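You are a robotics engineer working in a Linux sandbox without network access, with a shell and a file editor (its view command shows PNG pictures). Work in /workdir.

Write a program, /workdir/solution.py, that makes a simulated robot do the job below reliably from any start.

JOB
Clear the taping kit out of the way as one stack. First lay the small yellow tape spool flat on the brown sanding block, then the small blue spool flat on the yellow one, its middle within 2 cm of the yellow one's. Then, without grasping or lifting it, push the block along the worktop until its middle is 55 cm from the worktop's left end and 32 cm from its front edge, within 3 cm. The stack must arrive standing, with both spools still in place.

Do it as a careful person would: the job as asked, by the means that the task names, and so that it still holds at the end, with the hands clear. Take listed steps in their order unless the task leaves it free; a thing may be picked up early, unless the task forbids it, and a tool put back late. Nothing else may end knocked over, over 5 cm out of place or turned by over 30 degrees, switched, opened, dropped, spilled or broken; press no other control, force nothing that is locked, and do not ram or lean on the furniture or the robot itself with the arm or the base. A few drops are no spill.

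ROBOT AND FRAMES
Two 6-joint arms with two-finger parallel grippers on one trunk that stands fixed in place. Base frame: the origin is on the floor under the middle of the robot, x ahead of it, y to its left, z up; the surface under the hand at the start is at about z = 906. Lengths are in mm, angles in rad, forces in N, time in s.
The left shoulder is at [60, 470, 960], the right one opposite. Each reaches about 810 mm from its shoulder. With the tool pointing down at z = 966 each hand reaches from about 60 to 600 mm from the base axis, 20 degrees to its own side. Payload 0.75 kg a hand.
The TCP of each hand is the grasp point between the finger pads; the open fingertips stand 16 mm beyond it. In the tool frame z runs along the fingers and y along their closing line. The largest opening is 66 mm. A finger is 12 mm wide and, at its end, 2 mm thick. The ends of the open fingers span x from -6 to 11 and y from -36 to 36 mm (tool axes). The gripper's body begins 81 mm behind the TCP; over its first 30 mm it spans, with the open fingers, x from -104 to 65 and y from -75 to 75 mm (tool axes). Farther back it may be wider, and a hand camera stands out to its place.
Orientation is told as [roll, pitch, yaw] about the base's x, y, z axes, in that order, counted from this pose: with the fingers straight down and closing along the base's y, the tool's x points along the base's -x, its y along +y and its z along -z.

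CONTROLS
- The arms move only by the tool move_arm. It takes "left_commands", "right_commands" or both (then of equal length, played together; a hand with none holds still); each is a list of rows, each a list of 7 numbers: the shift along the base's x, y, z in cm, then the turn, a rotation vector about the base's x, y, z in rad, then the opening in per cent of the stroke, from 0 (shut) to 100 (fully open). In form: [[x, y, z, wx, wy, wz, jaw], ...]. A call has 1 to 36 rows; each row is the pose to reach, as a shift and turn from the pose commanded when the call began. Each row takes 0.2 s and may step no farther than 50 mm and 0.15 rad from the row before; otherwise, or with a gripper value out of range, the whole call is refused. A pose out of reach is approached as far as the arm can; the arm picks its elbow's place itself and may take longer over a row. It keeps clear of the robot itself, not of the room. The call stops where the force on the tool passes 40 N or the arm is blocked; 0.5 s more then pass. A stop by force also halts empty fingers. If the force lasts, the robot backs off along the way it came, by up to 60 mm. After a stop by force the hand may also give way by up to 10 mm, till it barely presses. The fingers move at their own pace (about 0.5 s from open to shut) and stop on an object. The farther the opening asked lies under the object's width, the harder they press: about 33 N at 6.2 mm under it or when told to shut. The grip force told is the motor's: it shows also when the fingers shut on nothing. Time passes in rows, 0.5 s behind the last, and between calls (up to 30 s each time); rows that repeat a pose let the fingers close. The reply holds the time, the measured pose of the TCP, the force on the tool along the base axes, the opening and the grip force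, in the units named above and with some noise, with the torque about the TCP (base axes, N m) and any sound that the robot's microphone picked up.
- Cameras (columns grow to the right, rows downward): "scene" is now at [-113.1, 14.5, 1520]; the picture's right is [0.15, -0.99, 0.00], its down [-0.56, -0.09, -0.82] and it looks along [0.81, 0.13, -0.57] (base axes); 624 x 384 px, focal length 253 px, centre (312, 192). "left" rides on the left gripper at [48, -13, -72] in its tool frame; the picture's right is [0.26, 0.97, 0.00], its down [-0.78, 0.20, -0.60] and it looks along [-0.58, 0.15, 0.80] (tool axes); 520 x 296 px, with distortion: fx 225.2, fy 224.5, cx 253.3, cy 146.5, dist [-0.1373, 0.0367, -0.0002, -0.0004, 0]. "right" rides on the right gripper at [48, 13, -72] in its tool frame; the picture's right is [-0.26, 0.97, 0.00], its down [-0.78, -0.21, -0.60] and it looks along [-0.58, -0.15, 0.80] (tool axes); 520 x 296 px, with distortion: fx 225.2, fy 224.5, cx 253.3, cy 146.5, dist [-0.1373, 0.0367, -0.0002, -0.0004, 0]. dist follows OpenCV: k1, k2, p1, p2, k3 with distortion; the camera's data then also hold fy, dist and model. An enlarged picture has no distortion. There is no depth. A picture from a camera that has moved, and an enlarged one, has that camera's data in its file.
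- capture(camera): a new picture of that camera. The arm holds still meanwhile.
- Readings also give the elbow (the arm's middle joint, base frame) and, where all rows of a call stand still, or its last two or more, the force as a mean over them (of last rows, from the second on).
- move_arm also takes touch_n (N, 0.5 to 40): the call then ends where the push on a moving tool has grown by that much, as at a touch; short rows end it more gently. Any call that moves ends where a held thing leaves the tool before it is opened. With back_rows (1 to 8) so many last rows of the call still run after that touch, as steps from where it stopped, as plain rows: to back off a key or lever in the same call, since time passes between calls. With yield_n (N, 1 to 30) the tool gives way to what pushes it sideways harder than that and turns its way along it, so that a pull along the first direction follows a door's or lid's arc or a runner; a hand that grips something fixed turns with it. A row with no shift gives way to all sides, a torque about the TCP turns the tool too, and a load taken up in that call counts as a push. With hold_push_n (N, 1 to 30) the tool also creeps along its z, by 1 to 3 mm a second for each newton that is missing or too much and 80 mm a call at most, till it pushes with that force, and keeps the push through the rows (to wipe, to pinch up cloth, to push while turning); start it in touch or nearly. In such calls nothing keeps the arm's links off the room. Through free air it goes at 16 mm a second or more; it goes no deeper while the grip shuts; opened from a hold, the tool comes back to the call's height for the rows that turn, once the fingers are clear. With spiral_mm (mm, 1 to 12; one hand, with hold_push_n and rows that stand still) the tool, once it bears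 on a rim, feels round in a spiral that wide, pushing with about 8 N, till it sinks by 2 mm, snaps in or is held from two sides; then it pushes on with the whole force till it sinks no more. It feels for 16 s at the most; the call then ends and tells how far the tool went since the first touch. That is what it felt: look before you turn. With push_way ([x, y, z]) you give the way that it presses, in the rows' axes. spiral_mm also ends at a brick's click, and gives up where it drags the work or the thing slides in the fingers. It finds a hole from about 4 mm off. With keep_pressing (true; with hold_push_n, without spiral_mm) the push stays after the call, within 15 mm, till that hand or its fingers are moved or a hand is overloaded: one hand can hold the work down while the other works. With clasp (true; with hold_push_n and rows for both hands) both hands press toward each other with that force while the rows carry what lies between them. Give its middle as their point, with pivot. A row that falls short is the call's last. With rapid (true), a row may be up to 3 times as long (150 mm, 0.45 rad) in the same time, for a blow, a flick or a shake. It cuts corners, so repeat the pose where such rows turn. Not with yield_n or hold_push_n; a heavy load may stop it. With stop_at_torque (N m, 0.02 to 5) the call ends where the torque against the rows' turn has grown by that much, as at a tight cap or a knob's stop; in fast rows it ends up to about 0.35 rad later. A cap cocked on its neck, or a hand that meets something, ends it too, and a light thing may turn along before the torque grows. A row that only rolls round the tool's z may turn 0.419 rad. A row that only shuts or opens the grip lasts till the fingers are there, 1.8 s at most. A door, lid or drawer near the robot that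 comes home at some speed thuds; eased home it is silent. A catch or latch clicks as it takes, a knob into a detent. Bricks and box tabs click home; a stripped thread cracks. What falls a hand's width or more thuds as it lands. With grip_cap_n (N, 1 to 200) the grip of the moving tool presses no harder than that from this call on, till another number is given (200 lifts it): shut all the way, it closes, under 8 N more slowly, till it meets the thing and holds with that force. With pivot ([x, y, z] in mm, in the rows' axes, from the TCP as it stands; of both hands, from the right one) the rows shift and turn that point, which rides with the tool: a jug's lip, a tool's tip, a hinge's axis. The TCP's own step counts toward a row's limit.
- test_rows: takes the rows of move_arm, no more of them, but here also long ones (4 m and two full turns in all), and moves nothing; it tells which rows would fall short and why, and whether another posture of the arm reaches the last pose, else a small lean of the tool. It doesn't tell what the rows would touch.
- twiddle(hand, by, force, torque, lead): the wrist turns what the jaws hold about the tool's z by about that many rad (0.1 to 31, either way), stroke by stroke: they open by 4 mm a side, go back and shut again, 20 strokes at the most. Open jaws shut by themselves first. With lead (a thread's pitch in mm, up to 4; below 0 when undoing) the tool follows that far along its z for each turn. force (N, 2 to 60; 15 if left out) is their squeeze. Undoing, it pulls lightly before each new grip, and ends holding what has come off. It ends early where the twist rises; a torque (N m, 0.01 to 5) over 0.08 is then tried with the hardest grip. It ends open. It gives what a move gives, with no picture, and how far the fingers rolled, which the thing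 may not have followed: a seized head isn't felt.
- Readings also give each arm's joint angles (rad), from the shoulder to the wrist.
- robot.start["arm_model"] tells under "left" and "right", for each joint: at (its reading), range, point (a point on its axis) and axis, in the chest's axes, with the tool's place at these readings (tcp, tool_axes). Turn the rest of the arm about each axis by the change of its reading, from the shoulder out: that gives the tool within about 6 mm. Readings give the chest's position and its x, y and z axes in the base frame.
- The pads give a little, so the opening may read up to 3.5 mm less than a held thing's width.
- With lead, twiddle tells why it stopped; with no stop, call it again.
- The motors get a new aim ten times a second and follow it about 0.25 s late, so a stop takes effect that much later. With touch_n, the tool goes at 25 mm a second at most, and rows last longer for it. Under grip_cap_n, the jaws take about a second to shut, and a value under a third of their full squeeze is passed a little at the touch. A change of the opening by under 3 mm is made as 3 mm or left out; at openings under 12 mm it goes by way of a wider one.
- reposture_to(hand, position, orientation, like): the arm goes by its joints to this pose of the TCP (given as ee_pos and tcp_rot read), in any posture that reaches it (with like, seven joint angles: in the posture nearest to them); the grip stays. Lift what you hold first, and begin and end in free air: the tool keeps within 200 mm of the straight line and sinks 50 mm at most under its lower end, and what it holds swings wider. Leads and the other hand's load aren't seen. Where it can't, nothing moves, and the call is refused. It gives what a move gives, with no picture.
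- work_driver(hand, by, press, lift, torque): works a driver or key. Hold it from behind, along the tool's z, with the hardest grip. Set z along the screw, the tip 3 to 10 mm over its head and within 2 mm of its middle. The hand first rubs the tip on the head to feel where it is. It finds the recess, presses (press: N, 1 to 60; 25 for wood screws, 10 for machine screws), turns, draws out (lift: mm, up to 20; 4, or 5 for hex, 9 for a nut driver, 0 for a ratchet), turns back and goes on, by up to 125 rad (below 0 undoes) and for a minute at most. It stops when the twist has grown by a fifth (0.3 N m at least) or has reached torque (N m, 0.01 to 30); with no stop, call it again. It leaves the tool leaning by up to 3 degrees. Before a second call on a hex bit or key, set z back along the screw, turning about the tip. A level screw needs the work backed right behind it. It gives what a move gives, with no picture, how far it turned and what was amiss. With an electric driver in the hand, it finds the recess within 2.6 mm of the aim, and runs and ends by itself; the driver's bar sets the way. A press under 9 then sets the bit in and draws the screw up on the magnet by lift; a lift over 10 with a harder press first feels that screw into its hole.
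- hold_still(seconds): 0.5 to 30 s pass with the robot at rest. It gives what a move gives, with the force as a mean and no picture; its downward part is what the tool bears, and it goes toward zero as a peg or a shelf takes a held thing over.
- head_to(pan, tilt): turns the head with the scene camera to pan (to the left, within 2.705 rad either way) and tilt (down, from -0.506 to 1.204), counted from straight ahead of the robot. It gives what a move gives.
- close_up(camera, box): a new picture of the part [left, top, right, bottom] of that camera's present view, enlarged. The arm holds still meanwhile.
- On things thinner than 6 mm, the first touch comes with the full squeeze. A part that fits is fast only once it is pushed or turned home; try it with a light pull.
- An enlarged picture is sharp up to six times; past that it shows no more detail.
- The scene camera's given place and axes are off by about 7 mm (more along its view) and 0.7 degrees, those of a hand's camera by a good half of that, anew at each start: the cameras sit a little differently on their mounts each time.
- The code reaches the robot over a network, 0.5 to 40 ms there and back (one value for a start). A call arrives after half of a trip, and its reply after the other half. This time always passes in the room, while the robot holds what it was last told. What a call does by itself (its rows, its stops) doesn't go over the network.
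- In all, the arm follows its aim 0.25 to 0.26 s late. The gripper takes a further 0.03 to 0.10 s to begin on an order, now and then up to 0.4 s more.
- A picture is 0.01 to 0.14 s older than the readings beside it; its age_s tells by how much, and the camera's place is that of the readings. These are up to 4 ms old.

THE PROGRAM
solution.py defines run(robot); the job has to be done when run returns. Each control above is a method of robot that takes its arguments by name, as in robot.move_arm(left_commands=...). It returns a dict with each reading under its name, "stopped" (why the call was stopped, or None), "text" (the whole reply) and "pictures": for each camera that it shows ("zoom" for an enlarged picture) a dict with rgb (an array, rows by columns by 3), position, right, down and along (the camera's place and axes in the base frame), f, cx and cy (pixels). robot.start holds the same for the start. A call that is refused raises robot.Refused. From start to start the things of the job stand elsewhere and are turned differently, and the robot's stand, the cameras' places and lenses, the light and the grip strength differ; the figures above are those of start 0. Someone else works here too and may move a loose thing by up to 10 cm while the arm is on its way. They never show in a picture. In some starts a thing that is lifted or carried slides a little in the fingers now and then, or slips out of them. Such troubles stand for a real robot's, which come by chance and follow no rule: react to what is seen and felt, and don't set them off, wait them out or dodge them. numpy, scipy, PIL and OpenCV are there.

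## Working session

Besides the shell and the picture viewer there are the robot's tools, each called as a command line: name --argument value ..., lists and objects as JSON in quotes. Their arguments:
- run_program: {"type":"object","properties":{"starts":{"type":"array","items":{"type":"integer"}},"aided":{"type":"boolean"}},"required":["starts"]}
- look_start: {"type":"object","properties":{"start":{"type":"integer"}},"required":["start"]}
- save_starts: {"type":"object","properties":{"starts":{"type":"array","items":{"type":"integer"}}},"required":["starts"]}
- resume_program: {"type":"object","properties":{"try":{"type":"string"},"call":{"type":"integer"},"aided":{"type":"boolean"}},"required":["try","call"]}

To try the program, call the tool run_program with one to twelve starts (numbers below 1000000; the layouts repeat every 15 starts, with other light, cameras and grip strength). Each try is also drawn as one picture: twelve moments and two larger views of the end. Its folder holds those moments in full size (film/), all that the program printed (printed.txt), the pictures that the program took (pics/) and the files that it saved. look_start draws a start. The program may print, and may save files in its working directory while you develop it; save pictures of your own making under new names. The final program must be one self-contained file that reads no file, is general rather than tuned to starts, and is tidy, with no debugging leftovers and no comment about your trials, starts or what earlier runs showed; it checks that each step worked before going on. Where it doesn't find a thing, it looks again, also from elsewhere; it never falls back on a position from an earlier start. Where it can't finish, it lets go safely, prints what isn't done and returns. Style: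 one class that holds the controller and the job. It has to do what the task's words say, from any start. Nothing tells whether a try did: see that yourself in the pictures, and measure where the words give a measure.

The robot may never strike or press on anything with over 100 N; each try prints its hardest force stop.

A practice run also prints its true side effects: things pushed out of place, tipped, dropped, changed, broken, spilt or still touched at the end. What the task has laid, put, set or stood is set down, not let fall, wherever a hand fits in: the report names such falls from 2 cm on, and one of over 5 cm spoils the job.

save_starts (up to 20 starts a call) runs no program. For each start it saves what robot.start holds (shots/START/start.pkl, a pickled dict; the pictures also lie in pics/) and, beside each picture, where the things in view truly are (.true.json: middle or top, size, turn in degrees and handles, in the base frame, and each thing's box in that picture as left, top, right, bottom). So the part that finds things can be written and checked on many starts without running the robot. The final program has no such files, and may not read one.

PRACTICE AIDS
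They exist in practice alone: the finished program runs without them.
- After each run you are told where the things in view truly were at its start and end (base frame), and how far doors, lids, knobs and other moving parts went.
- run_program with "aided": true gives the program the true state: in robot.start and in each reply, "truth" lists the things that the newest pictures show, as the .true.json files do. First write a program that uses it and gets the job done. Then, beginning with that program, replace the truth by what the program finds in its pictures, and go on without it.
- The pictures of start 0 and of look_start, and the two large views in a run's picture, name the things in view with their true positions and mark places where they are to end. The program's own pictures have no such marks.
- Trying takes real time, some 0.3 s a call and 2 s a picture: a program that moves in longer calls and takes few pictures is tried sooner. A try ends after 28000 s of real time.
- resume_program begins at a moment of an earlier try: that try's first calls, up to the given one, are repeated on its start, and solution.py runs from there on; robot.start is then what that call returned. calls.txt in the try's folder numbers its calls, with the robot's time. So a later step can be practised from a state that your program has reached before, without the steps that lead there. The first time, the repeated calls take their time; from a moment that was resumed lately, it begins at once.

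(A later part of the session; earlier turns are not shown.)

```bash
cd /workdir && ls dev runs && wc -l dev/main.py dev/tail.py && sed -n 1,420p dev/main.py
```

```text
dev:
a.png
an1.py
an10.py
an2.py
an3.py
an4.py
an5.py
an6.py
an7.py
an8.py
an9.py
b.png
kin.py
m0.png
m1.png
m2.png
main.py
mo.py
mont.py
t_survey.py
tail.py
vis.py

runs:
002_start9
003_start4
004_start0
005_start0
005_start1
005_start10
005_start12
005_start4
005_start9
  982 dev/main.py
   51 dev/tail.py
 1033 total
"""Stack the two tape spools on the sanding block, then push the stack to its place.

The head camera tells where the things and the worktop's edges are.  Each grasp, set-down and
push is steered by the hand's own camera, which is calibrated against the fingertips and against
the level tops of the things.  Lengths are in mm and angles in rad.  The pose of a thing is the
middle of its top face ("pos") with its axes as the columns of a matrix ("rot").
"""
import itertools
from types import SimpleNamespace

import cv2
import numpy as np
from scipy.ndimage import gaussian_filter1d, map_coordinates
from scipy.optimize import least_squares
from scipy.spatial.transform import Rotation

# The job and its things.
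FROM_LEFT, FROM_FRONT = 550.0, 320.0
TOP = 906.0
SPOOL_R, HOLE_R, SPOOL_H, FLANGE = 27.0, 12.7, 14.5, 1.0
BLOCK, BLOCK_ROUNDING = np.array([110.0, 62.0, 30.0]), 3.4
CLUTTER_H = 58.0

# Hue range and least saturation of each thing, and the mix of R, G, B that sets it off.
HUES = {"yellow": (38, 66, 0.5), "blue": (200, 245, 0.35), "block": (12, 37, 0.3)}
TINTS = {"yellow": (-0.5, 1.5, -1.0), "blue": (-0.7, -0.3, 1.0), "block": (1.0, 0.0, -1.0),
         "fingers": (-0.33, -0.34, -0.33)}

# The robot.  Points of the hand are given in the tool frame.
UP = np.array([0.0, 0.0, 1.0])
TOOL_DOWN = np.diag([-1.0, 1.0, -1.0])
JOINTS = [0, 1, 3, 4, 5, 6]
GRIP = np.array([3.0, 0.0, 10.0])
TIP_NEAR, TIP_FAR = np.array([8.3, 0.0, 16.0]), np.array([-1.3, 0.0, 16.0])
OPEN, SHUT = 100.0, 0.0
SQUEEZE = 18.0
WRIST_REACH = 572.0
PITCHES = (0.15, 0.3, 0.42, 0.52, 0.6)
PARKS = (((230.0, 470.0, 1120.0), 0.0), ((400.0, 490.0, 1230.0), 0.5))
HEAD_TURNS = ((0.0, 0.0), (-0.55, 0.0), (0.55, 0.0), (0.0, 0.35), (0.0, -0.35))

# Distances of the work.
LOOK_BACK = 105.0
TIP_CLEARANCE = 2.5
CARRY_CLEARANCE = 13.0
PUSH_HEIGHT, PUSH_PITCH, PUSH_RUN_UP, STROKE = 12.0, 0.55, 14.0, 38.0
FRICTION_RADIUS = 40.0


def unit(v):
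    return v / np.linalg.norm(v, axis=-1, keepdims=True)


def turn(vector):
    return Rotation.from_rotvec(vector).as_matrix()


def turn_vector(matrix):
    return Rotation.from_matrix(matrix).as_rotvec()


def level_turn(normal):
    """The least turn that stands this normal upright."""
    return Rotation.align_vectors([UP], [normal])[0].as_matrix()


def heading(yaw):
    return np.array([np.cos(yaw), np.sin(yaw), 0.0])


def bearing(v):
    return np.arctan2(v[1], v[0])


def wrap(angle, period=2 * np.pi):
    return (angle + period / 2) % period - period / 2


def apart(a, b):
    """Distance along the worktop."""
    return np.linalg.norm((np.asarray(a) - b)[..., :2], axis=-1)


def tool_rot(yaw, pitch):
    """Tool axes with the fingers leaning forward by pitch, toward yaw."""
    return turn(yaw * UP) @ turn([0.0, -pitch, 0.0]) @ TOOL_DOWN


def thing(kind, pos, rot=np.eye(3)):
    return SimpleNamespace(kind=kind, pos=np.array(pos, float), rot=rot)


def tilt_of(item):
    return np.arccos(np.clip(item.rot[2, 2], -1, 1))


# ---------------------------------------------------------------- arm model

def forward(arm, q):
    """TCP, tool axes, and the axis and a point of each joint."""
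    rot, shift, axes, points = np.eye(3), np.zeros(3), [], []
    turns = turn(arm.axes * (q - arm.zero)[:, None])
    for axis, point, step in zip(arm.axes, arm.points, turns):
        axes.append(rot @ axis)
        points.append(rot @ point + shift)
        shift = shift + rot @ (point - step @ point)
        rot = rot @ step
    return rot @ arm.tcp + shift, rot @ arm.tool, np.array(axes), np.array(points)


def inverse(arm, pos, rot, q):
    for _ in range(40):
        tcp, tool, axes, points = forward(arm, q)
        error = np.r_[pos - tcp, 200 * turn_vector(rot @ tool.T)]
        if np.linalg.norm(error) < 0.02:
            break
        jac = np.vstack([np.cross(axes, tcp - points).T, 200 * axes.T])
        step = np.linalg.solve(jac.T @ jac + 9 * np.eye(6), jac.T @ error)
        q = q + step / max(1.0, np.abs(step).max() / 0.2)
    return q


def command_for(arm, q, drag):
    """The pose to command so that the soft joints come to rest at q.

    drag tells for each joint, from -1 to 1, which way it was last driven against its friction.
    """
    points = forward(arm, q)[3]
    lever = 0.6 * apart(points[4], points[1]) + 0.4 * apart(points[2], points[1]) + 15
    friction = np.array([3.0, 9.5 + 0.025 * lever, 8.5, 3.0, 3.5, 2.5])
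    sag = np.array([0.0, -0.055 * lever, 0.0, 0.0, 0.0, 0.0])
    return forward(arm, q + (drag * friction + sag) / 1000)[:2]


def hand_points():
    """Points on the open fingers, the camera and the front of the gripper's body."""
    fingers = [(x, side * y, 16 - s) for s in range(0, 71, 7) for side in (-1, 1)
               for x in (-2 - 0.3 * s, 9 + 0.22 * s) for y in (33, 36 + 0.45 * s)]
    body = itertools.product((-104, -60, -20, 25, 65), range(-75, 76, 25), [-81])
    return np.array([*fingers, *body, (55, -20, -70), (55, 20, -70)]) - GRIP


def columns(item):
    """Points that cover the top of a thing."""
    if item.kind == "block":
        grid = itertools.product(np.linspace(-0.5, 0.5, 15), np.linspace(-0.5, 0.5, 9), [0])
        local = np.array(list(grid)) * BLOCK
    else:
        local = np.array([r * heading(a) for r in (10, 19, SPOOL_R) for a in np.arange(24) * np.pi / 12])
    return item.pos + local @ item.rot.T


def clearance(points, tops):
    """Least distance of the points from upright columns with these tops."""
    gap = points[:, None] - tops[None]
    gap[..., 2] = np.maximum(gap[..., 2], 0)
    return np.linalg.norm(gap, axis=-1).min(initial=1e3)


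# ---------------------------------------------------------------- pictures

def camera_axes(picture):
    return Rotation.from_matrix([picture["right"], picture["down"], picture["along"]]).as_matrix()


def make_view(picture, pos, axes):
    """A picture, white-balanced on its bright grey parts, with the camera at this pose."""
    rgb = picture["rgb"].astype(np.float32)
    bright = rgb.max(axis=2)
    grey = (bright - rgb.min(axis=2) < 0.27 * bright) & (bright > np.percentile(bright, 60))
    rgb /= np.median(rgb[grey], axis=0) if grey.sum() > 100 else 160.0
    hue, sat, value = cv2.split(cv2.cvtColor(cv2.GaussianBlur(rgb, (0, 0), 0.8), cv2.COLOR_RGB2HSV))
    masks = {kind: (hue > low) & (hue < high) & (sat > least) & (value > 0.2)
             for kind, (low, high, least) in HUES.items()}
    labels = cv2.connectedComponents(((value < 0.42) & (sat < 0.35) | (value < 0.12)).astype(np.uint8))[1]
    at_border = np.r_[labels[0], labels[-1], labels[:, 0], labels[:, -1]]
    masks["fingers"] = np.isin(labels, at_border[at_border > 0])
    masks["coloured"] = (sat > 0.35) & (value > 0.2)
    return SimpleNamespace(
        pos=pos, axes=axes, rgb=rgb, masks=masks, size=np.array(rgb.shape[1::-1]),
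        focal=np.array([picture["f"], picture.get("fy", picture["f"])]),
        centre=np.array([picture["cx"], picture["cy"]]) - 0.5, dist=picture.get("dist", (0.0, 0.0)))


def distortion(view, xy):
    r2 = np.minimum((xy ** 2).sum(axis=-1, keepdims=True), 4.0)
    return 1 + view.dist[0] * r2 + view.dist[1] * r2 ** 2


def project(view, points):
    local = (points - view.pos) @ view.axes.T
    xy = local[..., :2] / np.maximum(local[..., 2:], 1.0)
    return view.centre + view.focal * xy * distortion(view, xy)


def on_plane(view, pixels, z):
    seen = xy = (pixels - view.centre) / view.focal
    for _ in range(10):
        xy = seen / distortion(view, xy)
    rays = np.concatenate([xy, np.ones_like(xy[..., :1])], axis=-1) @ view.axes
    return view.pos + rays * (z - view.pos[2]) / np.minimum(rays[..., 2:], -1e-3)


def at_height(eye, point, z):
    """The point moved along the line of sight to this height."""
    return eye + (point - eye) * (z - eye[2]) / (point[..., 2:] - eye[2])


def sample(image, pixels, outside=0.0, order=1):
    return map_coordinates(np.asarray(image, np.float32), [pixels[..., 1], pixels[..., 0]],
                           order=order, cval=outside)


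def covered(view, items, margin):
    """The mask of the robot's dark parts and of these things, grown by margin pixels."""
    mask = view.masks["fingers"].astype(np.uint8)
    for item in items:
        top = columns(item)
        height = BLOCK[2] if item.kind == "block" else SPOOL_H
        pixels = project(view, np.vstack([top, top - height * item.rot[:, 2]]))
        cv2.fillConvexPoly(mask, cv2.convexHull(pixels.round().astype(np.int32)), 1)
    return cv2.dilate(mask, np.ones((2 * margin + 1,) * 2, np.uint8)) > 0


def spool_outline(eye):
    """Edge points with their tangents, outward directions and whether they are on the top face."""
    out = np.array([heading(a) for a in np.arange(72) * np.pi / 36])
    along = np.cross(UP, out)
    upper = SPOOL_R * out - FLANGE * np.outer(out @ eye > SPOOL_R, UP)
    lower = SPOOL_R * out - SPOOL_H * UP
    crossing = lower + (eye - lower) * SPOOL_H / (max(eye[2], 1.0) + SPOOL_H)
    seen = np.linalg.norm(crossing[:, :2], axis=1) > SPOOL_R + 2.5
    points = np.vstack([upper, HOLE_R * out[::2], lower[seen]])
    return (points, np.vstack([along, along[::2], along[seen]]),
            np.vstack([out, -out[::2], out[seen]]), np.arange(len(points)) < 108)


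def block_outline(eye):
    middle = -BLOCK[2] / 2 * UP
    eye, half, rows = eye - middle, BLOCK / 2 - BLOCK_ROUNDING, []
    for (k, i, j), si, sj in itertools.product(((0, 1, 2), (1, 0, 2), (2, 0, 1)), (-1, 1), (-1, 1)):
        if (si * eye[i] > BLOCK[i] / 2) != (sj * eye[j] > BLOCK[j] / 2):
            along, edge = np.eye(3)[k], np.zeros(3)
            edge[[i, j]] = si * half[i], sj * half[j]
            out = unit(np.cross(along, eye - edge))
            out *= np.sign(si * out[i] + sj * out[j])
            rows += [(middle + edge + s * along + BLOCK_ROUNDING * out, along, out)
                     for s in np.arange(2 - half[k], half[k] - 1.9, 2.5)]
    return (*np.array(rows).transpose(1, 0, 2), np.ones(len(rows), bool))


def finger_outline(_eye):
    rows = []
    for side in (-1, 1):
        near, far = TIP_NEAR + (0, 33 * side, 0), TIP_FAR + (0, 33 * side, 0)
        rows += [(near + s * (far - near), far - near, (0, -side, 1)) for s in np.linspace(0.2, 0.8, 9)]
        far_edge, near_edge = np.array([-0.35, 0.1 * side, -1]), np.array([0.2, 0.44 * side, -1])
        for s in range(2, 25, 2):
            rows += [(far + s * far_edge, far_edge, (-1, -side, 0)),
                     (near + (0, 2.7 * side, 0) + s * near_edge, near_edge, (1, 0, 0))]
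    return (*np.array(rows, float).transpose(1, 0, 2), np.ones(len(rows), bool))


def seen_outline(view, kind, pos, rot):
    """Outline points in the thing's frame, their pixels, outward normals there, and top-face flags."""
    outline = {"block": block_outline, "fingers": finger_outline}.get(kind, spool_outline)
    points, along, out, main = outline((view.pos - pos) @ rot)
    pixels, ahead, beside = (project(view, pos + (points + d) @ rot.T) for d in (0, 0.1 * along, 0.1 * out))
    normals = (ahead - pixels)[:, ::-1] * (1, -1)
    normals *= np.where(((beside - pixels) * normals).sum(axis=1) < 0, -1, 1)[:, None]
    return points, pixels, normals / (np.linalg.norm(normals, axis=1, keepdims=True) + 1e-9), main


def search(view, guess, turns, span, contrast):
    """The pose near the guess at which the outline best parts the thing's colour from the rest."""
    sight = unit(guess.pos - view.pos)
    distance = np.linalg.norm(guess.pos - view.pos)
    across = unit(np.cross(sight, view.axes[0]))
    step = max(3 * distance / view.focal[0], span / 14)
    side, deep = (d * np.arange(-round(span / d), round(span / d) + 1) for d in (step, 0.04 * distance))
    shifts = np.array(list(itertools.product(side, side, deep))) @ [across, np.cross(sight, across), sight]
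    best = (-np.inf,)
    for extra in turns:
        rot = turn(extra) @ guess.rot
        points, _, normals, _ = seen_outline(view, guess.kind, guess.pos, rot)
        pixels = project(view, (guess.pos + shifts)[:, None] + points[::2] @ rot.T)
        inner, outer = (sample(contrast, pixels + d * normals[::2], np.nan, 0) for d in (-2.5, 2.5))
        scores = np.nansum(inner - outer, axis=1)
        if scores.max() > best[0]:
            best = scores.max(), shifts[scores.argmax()], extra
    return np.r_[best[1], best[2], 0.0]


def locate(view, guess, span, doubt, covers=(), turns=((0, 0, 0),)):
    """Fit a thing's outline to the picture.  Gives the thing with its fit's quality, or None.

    span is how far from the guess to search; doubt is the guess's uncertainty in position, tilt
    and yaw; covers are things in front of it; turns are other orientations to start from.
    """
    kind = guess.kind
    own = view.masks[kind]
    tint = view.rgb @ np.float32(TINTS[kind])
    hidden = np.zeros_like(own) if kind == "fingers" else covered(view, covers, 1)
    contrast = cv2.GaussianBlur((own if kind == "fingers" else own * tint).astype(np.float32), (0, 0), 1.3)
    contrast[hidden] = np.nan
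    x = search(view, guess, np.array(turns, float), span, contrast)
    prior = np.r_[np.zeros(3), x[3:]]
    stiffness = 1 / np.array([doubt[0]] * 3 + [doubt[1]] * 2 + [doubt[2], 0.4]) ** 2
    nudges = np.array([0.01] * 3 + [1e-4] * 3 + [0.01])

    def pose(x):
        return guess.pos + x[:3], turn(x[3:6]) @ guess.rot

    def misfit(x):
        pos, rot = pose(x)
        return ((project(view, pos + points @ rot.T) - edges) * normals).sum(axis=1) + x[6]

    for reach in (7, 4.5, 3, 2, 2):
        points, pixels, normals, main = seen_outline(view, kind, *pose(x))
        steps = np.arange(-reach - 2, reach + 2.01, 0.25)
        profiles = sample(tint, pixels[:, None] + steps[:, None] * normals[:, None])
        fall = -4 * gaussian_filter1d(profiles, 3, axis=1, order=1)[:, 8:-8]
        peak = np.clip(fall.argmax(axis=1), 1, fall.shape[1] - 2)
        before, at, after = (fall[np.arange(len(peak)), peak + d] for d in (-1, 0, 1))
        fine = np.clip((before - after) / np.minimum(before - 2 * at + after, -1e-9), -2, 2)
        edges = pixels + (steps[8 + peak] + fine / 8)[:, None] * normals
        free = np.all([sample(hidden, pixels + d * normals, 1.0) < 0.5 for d in (-3, 0, 3)], axis=0)
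        usable = (free & (at > 0.02) & (at >= np.maximum(before, after))
                  & (~main | (sample(own, edges - 2.5 * normals) > 0.5)))
        if reach > 4 and (usable & main).sum() > 40:
            usable &= main
        if usable.sum() < 12:
            return None
        for _ in range(3):
            error = misfit(x)
            jac = np.array([misfit(x + d) - error for d in np.diag(nudges)]).T / nudges
            weights = usable * np.where(main, 1.0, 0.5) / (1 + (4 * error / reach) ** 2) ** 2
            x = x - np.linalg.solve(jac.T @ (jac * weights[:, None]) + np.diag(stiffness),
                                    jac.T @ (weights * error) + stiffness * (x - prior))
    good = usable & (np.abs(misfit(x)) < 1.0)
    found = thing(kind, *pose(x))
    found.quality = good.sum() / free.sum()
    return found if found.quality > 0.6 and good.sum() >= 16 else None


def patches(view, kind):
    """Rough poses of the patches in a wide picture that have this thing's colour and size."""
    count, labels, stats, _ = cv2.connectedComponentsWithStats(view.masks[kind].astype(np.uint8))
    least, most = (60, 175) if kind == "block" else (25, 105)
    for label in 1 + np.argsort(-stats[1:count, cv2.CC_STAT_AREA]):
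        points = on_plane(view, np.argwhere(labels == label)[:, ::-1].astype(float), TOP + 25)
        middle, sides, degrees = cv2.minAreaRect(points[:, :2].astype(np.float32))
        if len(points) >= 12 and least < max(sides) < most and 100 < middle[0] < 900:
            yaw = np.radians(degrees + 90 * (sides[1] > sides[0]))
            yield thing(kind, [*middle, TOP + 25], turn(yaw * UP))


def trace_line(view, origin, yaw, offsets, extent, slack, crease=False):
    """Points of the first long straight edge (or dark crease) that is met going out toward yaw."""
    offsets, spans = np.arange(*offsets, 1.0), np.arange(*extent, 6.0)
    grid = origin + offsets[:, None, None] * heading(yaw) + spans[:, None] * heading(yaw + np.pi / 2)
    pixels = project(view, grid)
    shade = np.log(sample(view.rgb.mean(axis=2), pixels, 1.0) + 0.02)
    blocked = sample(view.masks["coloured"] | (view.rgb.max(axis=2) < 0.3), pixels, 1.0)
    if crease:
        response = 400 * gaussian_filter1d(shade, 14, axis=0, order=2)
    else:
        response = -8 * gaussian_filter1d(shade, 2, axis=0, order=1)
    response[gaussian_filter1d(blocked, 14 if crease else 3, axis=0) > 0.02] = 0
    rows, cols = np.meshgrid(np.arange(len(offsets)), np.arange(len(spans)), indexing="ij")
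    slopes = np.arange(-slack, slack, 0.005)
    lines = np.array([np.median(map_coordinates(response, [rows + s * spans, cols], order=1), axis=1)
                      for s in slopes])
    strength = (lines if crease else np.abs(lines)).max(axis=0)
    met = np.flatnonzero(strength > max(0.025, 0.15 * strength.max()))
    if not len(met):
        return None
    row = met[0] + strength[met[0]:met[0] + (40 if crease else 10)].argmax()
    best = np.abs(lines[:, row]).argmax()
    near = np.abs(rows - row - slopes[best] * spans) < (20 if crease else 6)
    signed = np.where(near, response * np.sign(lines[best, row]), 0)
    keep = signed.max(axis=0) > 0.4 * strength[row]
    return grid[signed.argmax(axis=0), cols[0]][keep]


def fit_worktop(eye, foot, yaw, front, left, back):
    """The worktop's front left corner and yaw, with the turn and shift that set the camera right.

    The front edge and the back are parallel, the left end is square to them, and the block's foot,
    whose distance is known from its size, stands on the top.
    """
    def shift(x):
        return (TOP - eye[2] - (turn([*x[:2], 0]) @ (foot - eye))[2]) * UP

    def misfit(x):
        errors = [x[:2] / 0.015]
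        for points, side, offset, noise in ((front, 0, x[3], 3), (left, np.pi / 2, x[4], 4), (back, 0, x[5], 12)):
            if points is not None:
                moved = eye + shift(x)
                flat = at_height(moved, moved + (points - eye) @ turn([*x[:2], 0]).T, TOP)
                errors.append((flat @ heading(x[2] + side) - offset) / noise)
        return np.concatenate(errors)

    start = [0, 0, yaw, np.median(front @ heading(yaw)), np.median(left @ heading(yaw + np.pi / 2)),
             0 if back is None else np.median(back @ heading(yaw))]
    x = least_squares(misfit, start, loss="soft_l1", x_scale=[0.01] * 3 + [5] * 3).x
    corner = x[3] * heading(x[2]) + x[4] * heading(x[2] + np.pi / 2) + TOP * UP
    return corner, x[2], turn([*x[:2], 0]), shift(x)


class TapingKitJob:
    """The controller of head and arms, and the job.

    A step that does not work out raises RuntimeError; the job then looks anew and goes on from
    what it sees.
    """

    def __init__(self, robot):
        self.robot = robot
        self.reading = robot.start
```

```bash
cd /workdir && cat dev/tail.py && cat dev/t_survey.py && cat dev/mo.py
```

```text
# ======== dev logging
import pickle as _pk, traceback as _tb, time as _time
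_LOG = []
_STATE = {'truth': None, 'n': 0}
_locate = locate
def locate(view, guess, span, doubt, covers=(), turns=((0, 0, 0),)):
    covers = list(covers)
    f = _locate(view, guess, span, doubt, covers, turns)
    _LOG.append(('locate', _STATE['n'], view.pos, view.axes, vars(guess).copy(), span, doubt, [vars(c).copy() for c in covers], turns, f and vars(f).copy()))
    print(f"   locate {guess.kind} pic{_STATE['n']} span {span}:", None if f is None else f"{f.pos.round(1)} d {(f.pos-guess.pos).round(1)} tilt {np.degrees(f.rot[:2,2]).round(1)} yaw {np.degrees(bearing(f.rot[:,0])):.1f} q {f.quality:.2f}")
    return f
class _Spy:
    def __init__(s, r): s.r = r; s.start = r.start; s.Refused = r.Refused
    def __getattr__(s, name):
        def call(**kw):
            r = getattr(s.r, name)(**kw); _STATE['n'] += 1
            _LOG.append((name, _STATE['n'], kw, r))
            t = r.get('truth')
            if t:
                t = [(x['name'][:6], x['centre'], x.get('tilt'), x.get('yaw') if 'block' in x['name'] else '') for x in t if 'spool' in x['name'] or 'block' in x['name']]
                if t != _STATE['truth'] and len(t) == 3: print('      truth', _STATE['n'], t); _STATE['truth'] = t
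            if r.get('stopped'): print('   STOPPED', _STATE['n'], r['stopped'])
            return r
        return call
def _wrap(name):
    f = getattr(TapingKitJob, name)
    def g(self, *a, **k):
        print(f"> {name} call {_STATE['n']} t {self.reading.get('time_s')}", *[getattr(x, 'name', None) or getattr(x, 'kind', None) or (f"yaw {np.degrees(bearing(-x[:,0])):.0f} pitch {np.arccos(-x[2,2]):.2f}" if getattr(x, 'shape', 0) == (3, 3) else '') for x in a])
        r = f(self, *a, **k)
        if name == 'survey': print('   goal', self.goal.round(1), 'yaw', np.degrees(self.worktop_yaw).round(2))
        if name == 'look': print('   things', {k: t.pos.round(1).tolist() for k, t in self.things.items()}, 'to go', (self.goal - self.things['block'].pos)[:2].round(1))
        return r
    setattr(TapingKitJob, name, g)
for _n in ('survey', 'look', 'take', 'lay_on', 'lay_down', 'put_aside', 'shift_spool', 'push', 'let_go'): _wrap(_n)
_glide = TapingKitJob.glide
def _g(self, arm, point, rot, speed, *a, **k):
    p0 = self.pose(arm)[0]
    try: return _glide(self, arm, point, rot, speed, *a, **k)
    finally:
        p, r = self.pose(arm)
        print(f"     glide {_STATE['n']} {arm.name} to {point.round(1)} len {np.linalg.norm(point-p0):.0f} err {(p-point).round(1)} rot {np.degrees(np.linalg.norm(turn_vector(r@rot.T))):.1f} F {np.linalg.norm(self.reading[arm.name+'_wrist_force']):.0f} open {self.reading[arm.name+'_opening']}")
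TapingKitJob.glide = _g
def run(robot):
    np.set_printoptions(suppress=True, linewidth=200)
    _LOG.append(('start', 0, None, robot.start)); t0 = _time.process_time()
    try: TapingKitJob(_Spy(robot)).run()
    except Exception: _tb.print_exc(file=__import__('sys').stdout)
    finally:
        print('cpu', round(_time.process_time() - t0), 's'); _pk.dump(_LOG, open('log.pkl', 'wb'))
import pickle,glob,sys,time
import numpy as np, main as M
np.set_printoptions(precision=1,suppress=True,linewidth=200)
class Fake:
    def __init__(s,start,cap,zoom): s.start=start; s.cap=cap; s.z=zoom
    def capture(s,camera): return s.cap
    def close_up(s,camera,box): return s.z
    def head_to(s,**k): return s.start
for f in sorted(glob.glob('../runs/005_*/log.pkl')):
    L=pickle.load(open(f,'rb')); cap=[e for e in L if e[0]=='cap'][0][1]; z=[e for e in L if e[0]=='zoom'][0][1]
    J=M.TapingKitJob(Fake(L[0][1],cap,z)); J.park=lambda p=0:None; t=time.time()
    J.survey(); v=J.head_view(cap['pictures']['scene']); b=J.settle(v,J.find(v,'block',()))
    tr=np.array([t for t in cap['truth'] if 'block' in t['name']][0]['centre'])
    print(f,'block err',b.pos-tr,'edges',J.from_edges(b.pos),'turn',np.degrees(M.turn_vector(J.head_turn)),round(time.time()-t,1))
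import sys,numpy as np
from PIL import Image, ImageDraw
def mont(files,out,cols=3,scale=1):
    ims=[Image.open(f).convert('RGB') for f in files]
    w=int(max(i.width for i in ims)*scale);h=int(max(i.height for i in ims)*scale)
    rows=(len(ims)+cols-1)//cols
    W=Image.new('RGB',(w*cols,h*rows))
    for j,(im,f) in enumerate(zip(ims,files)):
        im=im.resize((int(im.width*scale),int(im.height*scale)),Image.LANCZOS)
        ImageDraw.Draw(im).text((3,3),'/'.join(f.split('/')[-3::2]),fill=(255,0,0)); W.paste(im,((j%cols)*w,(j//cols)*h))
    W.save(out)
if __name__=='__main__':
    mont(sys.argv[4:],sys.argv[1],int(sys.argv[2]),float(sys.argv[3]))
```

```bash
cd /workdir && sed -n 411,720p dev/main.py
```

```text
class TapingKitJob:
    """The controller of head and arms, and the job.

    A step that does not work out raises RuntimeError; the job then looks anew and goes on from
    what it sees.
    """

    def __init__(self, robot):
        self.robot = robot
        self.reading = robot.start
        self.arms = [self.make_arm(name, side) for name, side in (("left", 1), ("right", -1))]
        self.gaze = (0.1, 0.8)
        self.head_pose = None
        self.head_turn, self.head_shift = np.eye(3), np.zeros(3)
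        self.corner = self.worktop_yaw = self.goal = None
        self.things = {}
        self.clutter = np.empty((0, 3))
        self.hand_shape = hand_points()

    def make_arm(self, name, side):
        model, picture = self.reading["arm_model"][name], self.reading["pictures"][name]
        chest, chest_axes = np.array(self.reading["chest position"]), np.array(self.reading["chest axes"])
        arm = SimpleNamespace(
            name=name, side=side, zero=np.array(model["at"])[JOINTS],
            axes=unit(np.array(model["axis"])[JOINTS] @ chest_axes),
            points=chest + np.array(model["point"])[JOINTS] @ chest_axes,
            tcp=chest + model["tcp"] @ chest_axes,
            tool=Rotation.from_matrix((model["tool_axes"] @ chest_axes).T).as_matrix(),
            drag=np.zeros(6), jaw=OPEN, held=None, parked=None, calibrated=False,
            twist=np.eye(3),        # from the tool's axes as read to its true ones
            shift=np.zeros(3))      # from the head camera's positions to this arm's
        tcp, rot = self.read_pose(arm)
        arm.mount_pos, arm.mount_axes = (picture["position"] - tcp) @ rot, camera_axes(picture) @ rot
        arm.lens = arm.mount_pos
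        return arm

    # ------------------------------------------------------------ moving

    def read_pose(self, arm):
        rot = Rotation.from_euler("xyz", self.reading[f"{arm.name}_tcp_rot"]).as_matrix() @ TOOL_DOWN
        return np.array(self.reading[f"{arm.name}_ee_pos"]), rot

    def pose(self, arm):
        """The grip point and the tool's true axes."""
        tcp, rot = self.read_pose(arm)
        return tcp + rot @ GRIP, rot @ arm.twist

    def play(self, arm, rows, **options):
        self.reading = self.robot.move_arm(**{f"{arm.name}_commands": rows}, **options)
        return self.reading["stopped"]

    def glide(self, arm, point, rot, speed):
        """One straight move of the grip point, with the joints' friction allowed for."""
        start, start_rot = self.pose(arm)
        swing = turn_vector(rot @ start_rot.T)
        count = int(5 * max(np.linalg.norm(point - start) / speed, np.linalg.norm(swing) / 0.35))
        shares = np.cumsum([0.5] + [1.0] * count + [0.6, 0.25])
        q = inverse(arm, *self.read_pose(arm), np.array(self.reading[f"{arm.name}_joint angles"])[JOINTS])
        commands = [command_for(arm, q, arm.drag)]
        for share in shares / shares[-1]:
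            axes = turn(share * swing) @ start_rot @ arm.twist.T
            last, q = q, inverse(arm, start + share * (point - start) - axes @ GRIP, axes, q)
            arm.drag = np.clip(arm.drag + (q - last) / 0.002, -1, 1)
            commands.append(command_for(arm, q, arm.drag))
        for first in range(0, len(commands) - 1, 36):
            base, base_rot = commands[first]
            stopped = self.play(arm, [[*((p - base) / 10).tolist(), *turn_vector(r @ base_rot.T).tolist(), arm.jaw]
                                      for p, r in commands[first + 1:first + 37]])
            if stopped:
                arm.drag = np.zeros(6)
                raise RuntimeError(f"the {arm.name} arm stopped: {stopped}")

    def move(self, arm, point, rot=None, within=None, speed=100.0):
        """Move the grip point; with within, correct until it is read that near."""
        rot = self.pose(arm)[1] if rot is None else rot
        arm.parked = None
        for _ in range(4):
            self.glide(arm, point, rot, speed)
            if within is None or np.linalg.norm(self.pose(arm)[0] - point) <= within:
                break

    def set_jaw(self, arm, jaw):
        arm.jaw = jaw
        self.play(arm, [[0.0] * 6 + [jaw]], grip_cap_n=SQUEEZE)

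    def reaches(self, arm, point, rot):
        wrist = point - rot @ GRIP - 200 * rot[:, 2]
        return np.linalg.norm(wrist - arm.points[1]) < WRIST_REACH and apart(wrist, arm.points[1]) > 120

    def rise(self, arm):
        """Draw the empty hand back along its fingers until it is above everything."""
        point, rot = self.pose(arm)
        missing = TOP + 95 + arm.shift[2] - point[2]
        if missing > 12:
            way = unit(-rot[:, 2] + 0.3 * UP)
            self.move(arm, point + way * missing / way[2], rot, speed=70)

    def park(self, place=0):
        """Take both hands out of the head camera's way."""
        point, pitch = PARKS[place]
        for arm in self.arms:
            if arm.parked != place:
                self.rise(arm)
                arm.jaw = OPEN
                self.move(arm, np.array(point) * (1, arm.side, 1), tool_rot(0, pitch))
                arm.parked = place

    # ------------------------------------------------------------ head camera

    def head_view(self, picture):
        axes = camera_axes(picture)
        return make_view(picture, picture["position"] + self.head_shift @ axes, self.head_turn @ axes)

    def overviews(self):
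        """Wide pictures from one head pose after another, then with the hands parked elsewhere."""
        for place, (pan, tilt) in itertools.product(range(len(PARKS)), HEAD_TURNS):
            self.park(place)
            pose = (self.gaze[0] + pan, self.gaze[1] + tilt)
            if pose != self.head_pose:
                self.reading = self.robot.head_to(pan=pose[0], tilt=pose[1])
                self.head_pose = pose
            yield self.head_view(self.robot.capture(camera="scene")["pictures"]["scene"])

    def close_up(self, view, point):
        size = view.size / np.clip(np.linalg.norm(point - view.pos) / view.focal[0] * 1.6, 1, 6)
        corner = np.clip(project(view, point) - size / 2, 0, view.size - size)
        box = np.r_[corner, corner + size].tolist()
        return self.head_view(self.robot.close_up(camera="scene", box=box)["pictures"]["zoom"])

    def find(self, view, kind, covers):
        """The thing of this kind, measured in a close-up; its height comes from its size."""
        yaws = [a * UP for a in np.arange(-0.3, 0.31, 0.06)]
        leans = [lean * heading(a) for lean in (0.45, 0.9, 1.35) for a in np.arange(10) * np.pi / 5]
        for guess in itertools.islice(patches(view, kind), 4):
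            zoom = self.close_up(view, guess.pos)
            if kind == "block":
                found = locate(zoom, guess, 22, (40, 0.01, 0.2), covers, yaws)
            else:
                found = (locate(zoom, guess, 36, (60, 0.1, 0.001), covers)
                         or locate(zoom, guess, 24, (60, 0.3, 0.001), covers, leans))
            if found and -15 < found.pos[2] - TOP < 90:
                return found
        return None

    def survey(self):
        """Measure the worktop's left end and front edge, and from them the block's goal."""
        block = next(filter(None, (self.find(view, "block", ()) for view in self.overviews())), None)
        if block is None:
            raise RuntimeError("the sanding block is not to be seen")
        self.gaze = (float(bearing(block.pos + (150, 130, 0))), 0.8)
        for view in self.overviews():
            block = self.find(view, "block", ())
            if block is None:
                continue
            foot = block.pos - BLOCK[2] * UP
            origin = at_height(view.pos, foot, TOP)
            front = trace_line(view, origin, np.pi, (20, 480), (-330, 330), 0.3)
            if front is None:
                continue
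            yaw = -np.arctan(np.polyfit(front[:, 1], front[:, 0], 1)[0])
            origin -= np.median((origin - front) @ heading(yaw)) * heading(yaw)
            left = trace_line(view, origin + 270 * heading(yaw), yaw + np.pi / 2, (60, 900), (-250, 250), 0.07)
            if left is None:
                continue
            length = np.median((left - origin) @ heading(yaw + np.pi / 2))
            origin += (length - 480) * heading(yaw + np.pi / 2)
            back = trace_line(view, origin, yaw, (420, 900), (-430, 430), 0.06, crease=True)
            self.corner, self.worktop_yaw, rot, shift = fit_worktop(view.pos, foot, yaw, front, left, back)
            self.head_turn, self.head_shift = view.axes @ rot.T @ view.axes.T, view.axes @ shift
            self.goal = self.corner + turn(self.worktop_yaw * UP) @ (FROM_FRONT, -FROM_LEFT, 0)
            return
        raise RuntimeError("the worktop's edges are not to be seen")

    def from_edges(self, points):
        """Distances from the worktop's front edge and left end."""
        return ((points - self.corner) @ turn(self.worktop_yaw * UP))[..., :2] * (1, -1)

    def look(self):
        """Find the three things anew, and mark whatever else stands on the worktop."""
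        self.things = things = {}
        for number, view in enumerate(self.overviews()):
            for kind in ("blue", "yellow", "block"):
                found = things.get(kind) or self.find_under(view, kind) or self.find(view, kind, things.values())
                if found:
                    things[kind] = self.settle(view, found)
            if number == 0:
                first = view
            if len(things) == 3:
                grid = np.array(list(itertools.product(range(150, 800, 8), range(-800, 800, 8), [TOP])))
                others = first.masks["coloured"] & ~covered(first, things.values(), 4)
                taken = (sample(others, project(first, grid)) > 0.5) & (self.from_edges(grid) > 0).all(axis=1)
                self.clutter = grid[taken] + CLUTTER_H * UP
                return
        raise RuntimeError("not to be seen: " + ", ".join(sorted(set(HUES) - set(things))))

    def find_under(self, view, kind):
        """The yellow spool, by its rim, where the blue one lies on it."""
        blue = self.things.get("blue")
        if kind != "yellow" or not blue or blue.pos[2] < TOP + 1.5 * SPOOL_H:
            return None
        guess = thing(kind, blue.pos - SPOOL_H * UP)
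        found = locate(self.close_up(view, guess.pos), guess, 22, (15, 0.005, 0.001), [blue])
        return found and thing(kind, at_height(view.pos, found.pos, guess.pos[2]))

    @staticmethod
    def settle(view, item):
        """Put a level thing exactly at the nearest height that it can rest at."""
        levels = TOP + np.array([BLOCK[2]] if item.kind == "block" else
                                [SPOOL_H, 2 * SPOOL_H, BLOCK[2] + SPOOL_H, BLOCK[2] + 2 * SPOOL_H])
        if tilt_of(item) > 0.12:
            return item
        level = levels[np.abs(levels - item.pos[2]).argmin()]
        return thing(item.kind, at_height(view.pos, item.pos, level), level_turn(item.rot[:, 2]) @ item.rot)

    # ------------------------------------------------------------ hand cameras

    def hand_view(self, arm):
        """A picture from the hand, placed by the calibrated lens and the tool's true axes."""
        picture = self.robot.capture(camera=arm.name)["pictures"][arm.name]
        if not arm.calibrated:
            in_tool = make_view(picture, arm.mount_pos, arm.mount_axes)
            fingers = locate(in_tool, thing("fingers", (0, 0, 0)), 15, (10, 0.001, 0.001))
            if fingers is None:
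                raise RuntimeError(f"the {arm.name} fingertips are not to be made out")
            arm.lens, arm.calibrated = arm.mount_pos - fingers.pos, fingers.quality > 0.8
        rot = camera_axes(picture).T @ arm.mount_axes
        grip = picture["position"] + rot @ (GRIP - arm.mount_pos)
        rot = rot @ arm.twist
        view = make_view(picture, grip + rot @ (arm.lens - GRIP), arm.mount_axes @ rot.T)
        view.grip, view.tool = grip, rot
        return view

    def sight(self, arm, view, guess, span, doubt, covers=(), square=False):
        """Locate a thing from the hand.  A level thing also shows how the hand is truly tilted,
        and with square the block shows how the hand is truly turned."""
        turns = [a * UP for a in (-0.07, 0, 0.07)] if guess.kind == "block" and span > 20 else [0 * UP]
        found = locate(view, guess, span, doubt, covers, turns)
        if found is None:
            raise RuntimeError(f"the hand does not see the {guess.kind} thing where it was")
        if tilt_of(guess) < 0.01:
            fix = guess.rot @ found.rot.T if square else level_turn(found.rot[:, 2])
            arm.twist = arm.twist @ view.tool.T @ fix @ view.tool
            found.pos, found.rot = view.grip + fix @ (found.pos - view.grip), fix @ found.rot
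        return found

    def check_load(self, arm):
        """Measure how the spool sits in the fingers.  Gives the picture and the spool."""
        view = self.hand_view(arm)
        guess = thing(arm.held.kind, view.grip + view.tool @ arm.held.pos, view.tool @ arm.held.rot)
        leans = [a * view.tool[:, 1] for a in (-0.6, -0.3, 0.3, 0.6)]
        spool = (locate(view, guess, 8, (10, 0.1, 0.001))
                 or locate(view, guess, 18, (15, 0.3, 0.001), turns=leans))
        if spool is None or self.reading[f"{arm.name}_opening"] < 25:
            raise RuntimeError(f"the {guess.kind} spool is not in the fingers")
        arm.held = thing(spool.kind, (spool.pos - view.grip) @ view.tool, view.tool.T @ spool.rot)
        return view, spool

    # ------------------------------------------------------------ planning

    def obstacles(self, *but):
        return np.vstack([self.clutter] + [columns(t) for kind, t in self.things.items() if kind not in but])

    @staticmethod
    def grip_point(spool, rot):
        """Where the grip point goes so that the fingertips stay just above what the spool lies on."""
        drop = (rot @ (GRIP - TIP_NEAR))[2]
        return spool.pos - SPOOL_H / 2 * spool.rot[:, 2] + (TIP_CLEARANCE + drop - SPOOL_H / 2) * UP

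    def best_yaw(self, arm, spool, pitch, tops, placing):
        """Cost and yaw of the best way for this hand to take or set down a spool lying there."""
        radial = bearing(spool.pos - arm.points[1])
        tops = tops[apart(tops, spool.pos) < 200]
        options = [(np.inf, radial)]
        for yaw in radial + np.arange(-1.5, 1.51, 0.15):
            rot = tool_rot(yaw, pitch)
            point = self.grip_point(spool, rot)
            if not all(self.reaches(arm, p, rot) for p in
                       (point + (15 if placing else 35) * UP, point - LOOK_BACK * rot[:, 2])):
                continue
            room = clearance(point + self.hand_shape @ rot.T, tops)
            cost = abs(yaw - radial) + 0.25 * max(0, 18 - room) + 2 * max(0, 5 - room)
            if placing:
                cost += 0.03 * max(0, 45 - self.from_edges(point - LOOK_BACK * heading(yaw)).min())
            elif tilt_of(spool) > 0.12:
                cost += 25 * abs(rot[:, 1] @ spool.rot[:, 2])
            options.append((cost, yaw))
        return min(options)

    def plan_carry(self, spool, base, arms=None):
        """The best arm and tool axes for taking the spool and laying it on base."""
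        laid = thing(spool.kind, base.pos + SPOOL_H * UP)
        around_spool, around_base = self.obstacles(spool.kind), self.obstacles(spool.kind, base.kind)
        if spool.pos[2] > TOP + 1.5 * SPOOL_H and tilt_of(spool) < 0.12:
            around_spool = around_spool[around_spool[:, 2] > spool.pos[2] - SPOOL_H + 1]
        around_base = around_base[around_base[:, 2] > base.pos[2] + 1]
        plans = []
        for arm, pitch in itertools.product(arms or self.arms, PITCHES):
            take_cost, take_yaw = self.best_yaw(arm, spool, pitch, around_spool, False)
            lay_cost, lay_yaw = self.best_yaw(arm, laid, pitch, around_base, True)
            plans.append(SimpleNamespace(cost=take_cost + lay_cost + 2 * pitch, arm=arm,
                                         take=tool_rot(take_yaw, pitch), lay=tool_rot(lay_yaw, pitch)))
        return min(plans, key=lambda plan: plan.cost)

    def free_places(self, kind, near, block_room=125.0):
        """Bare places on the worktop for a spool, the nearest first."""
        grid = np.array(list(itertools.product(range(240, 640, 30), range(-600, 601, 30), [TOP])))
        tops = self.obstacles(kind)
        usable = ((self.from_edges(grid) > 65).all(axis=1) & (apart(grid[:, None], tops).min(axis=1) > 70)
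                  & (apart(grid, self.things["block"].pos) > block_room))
        grid = grid[usable]
```

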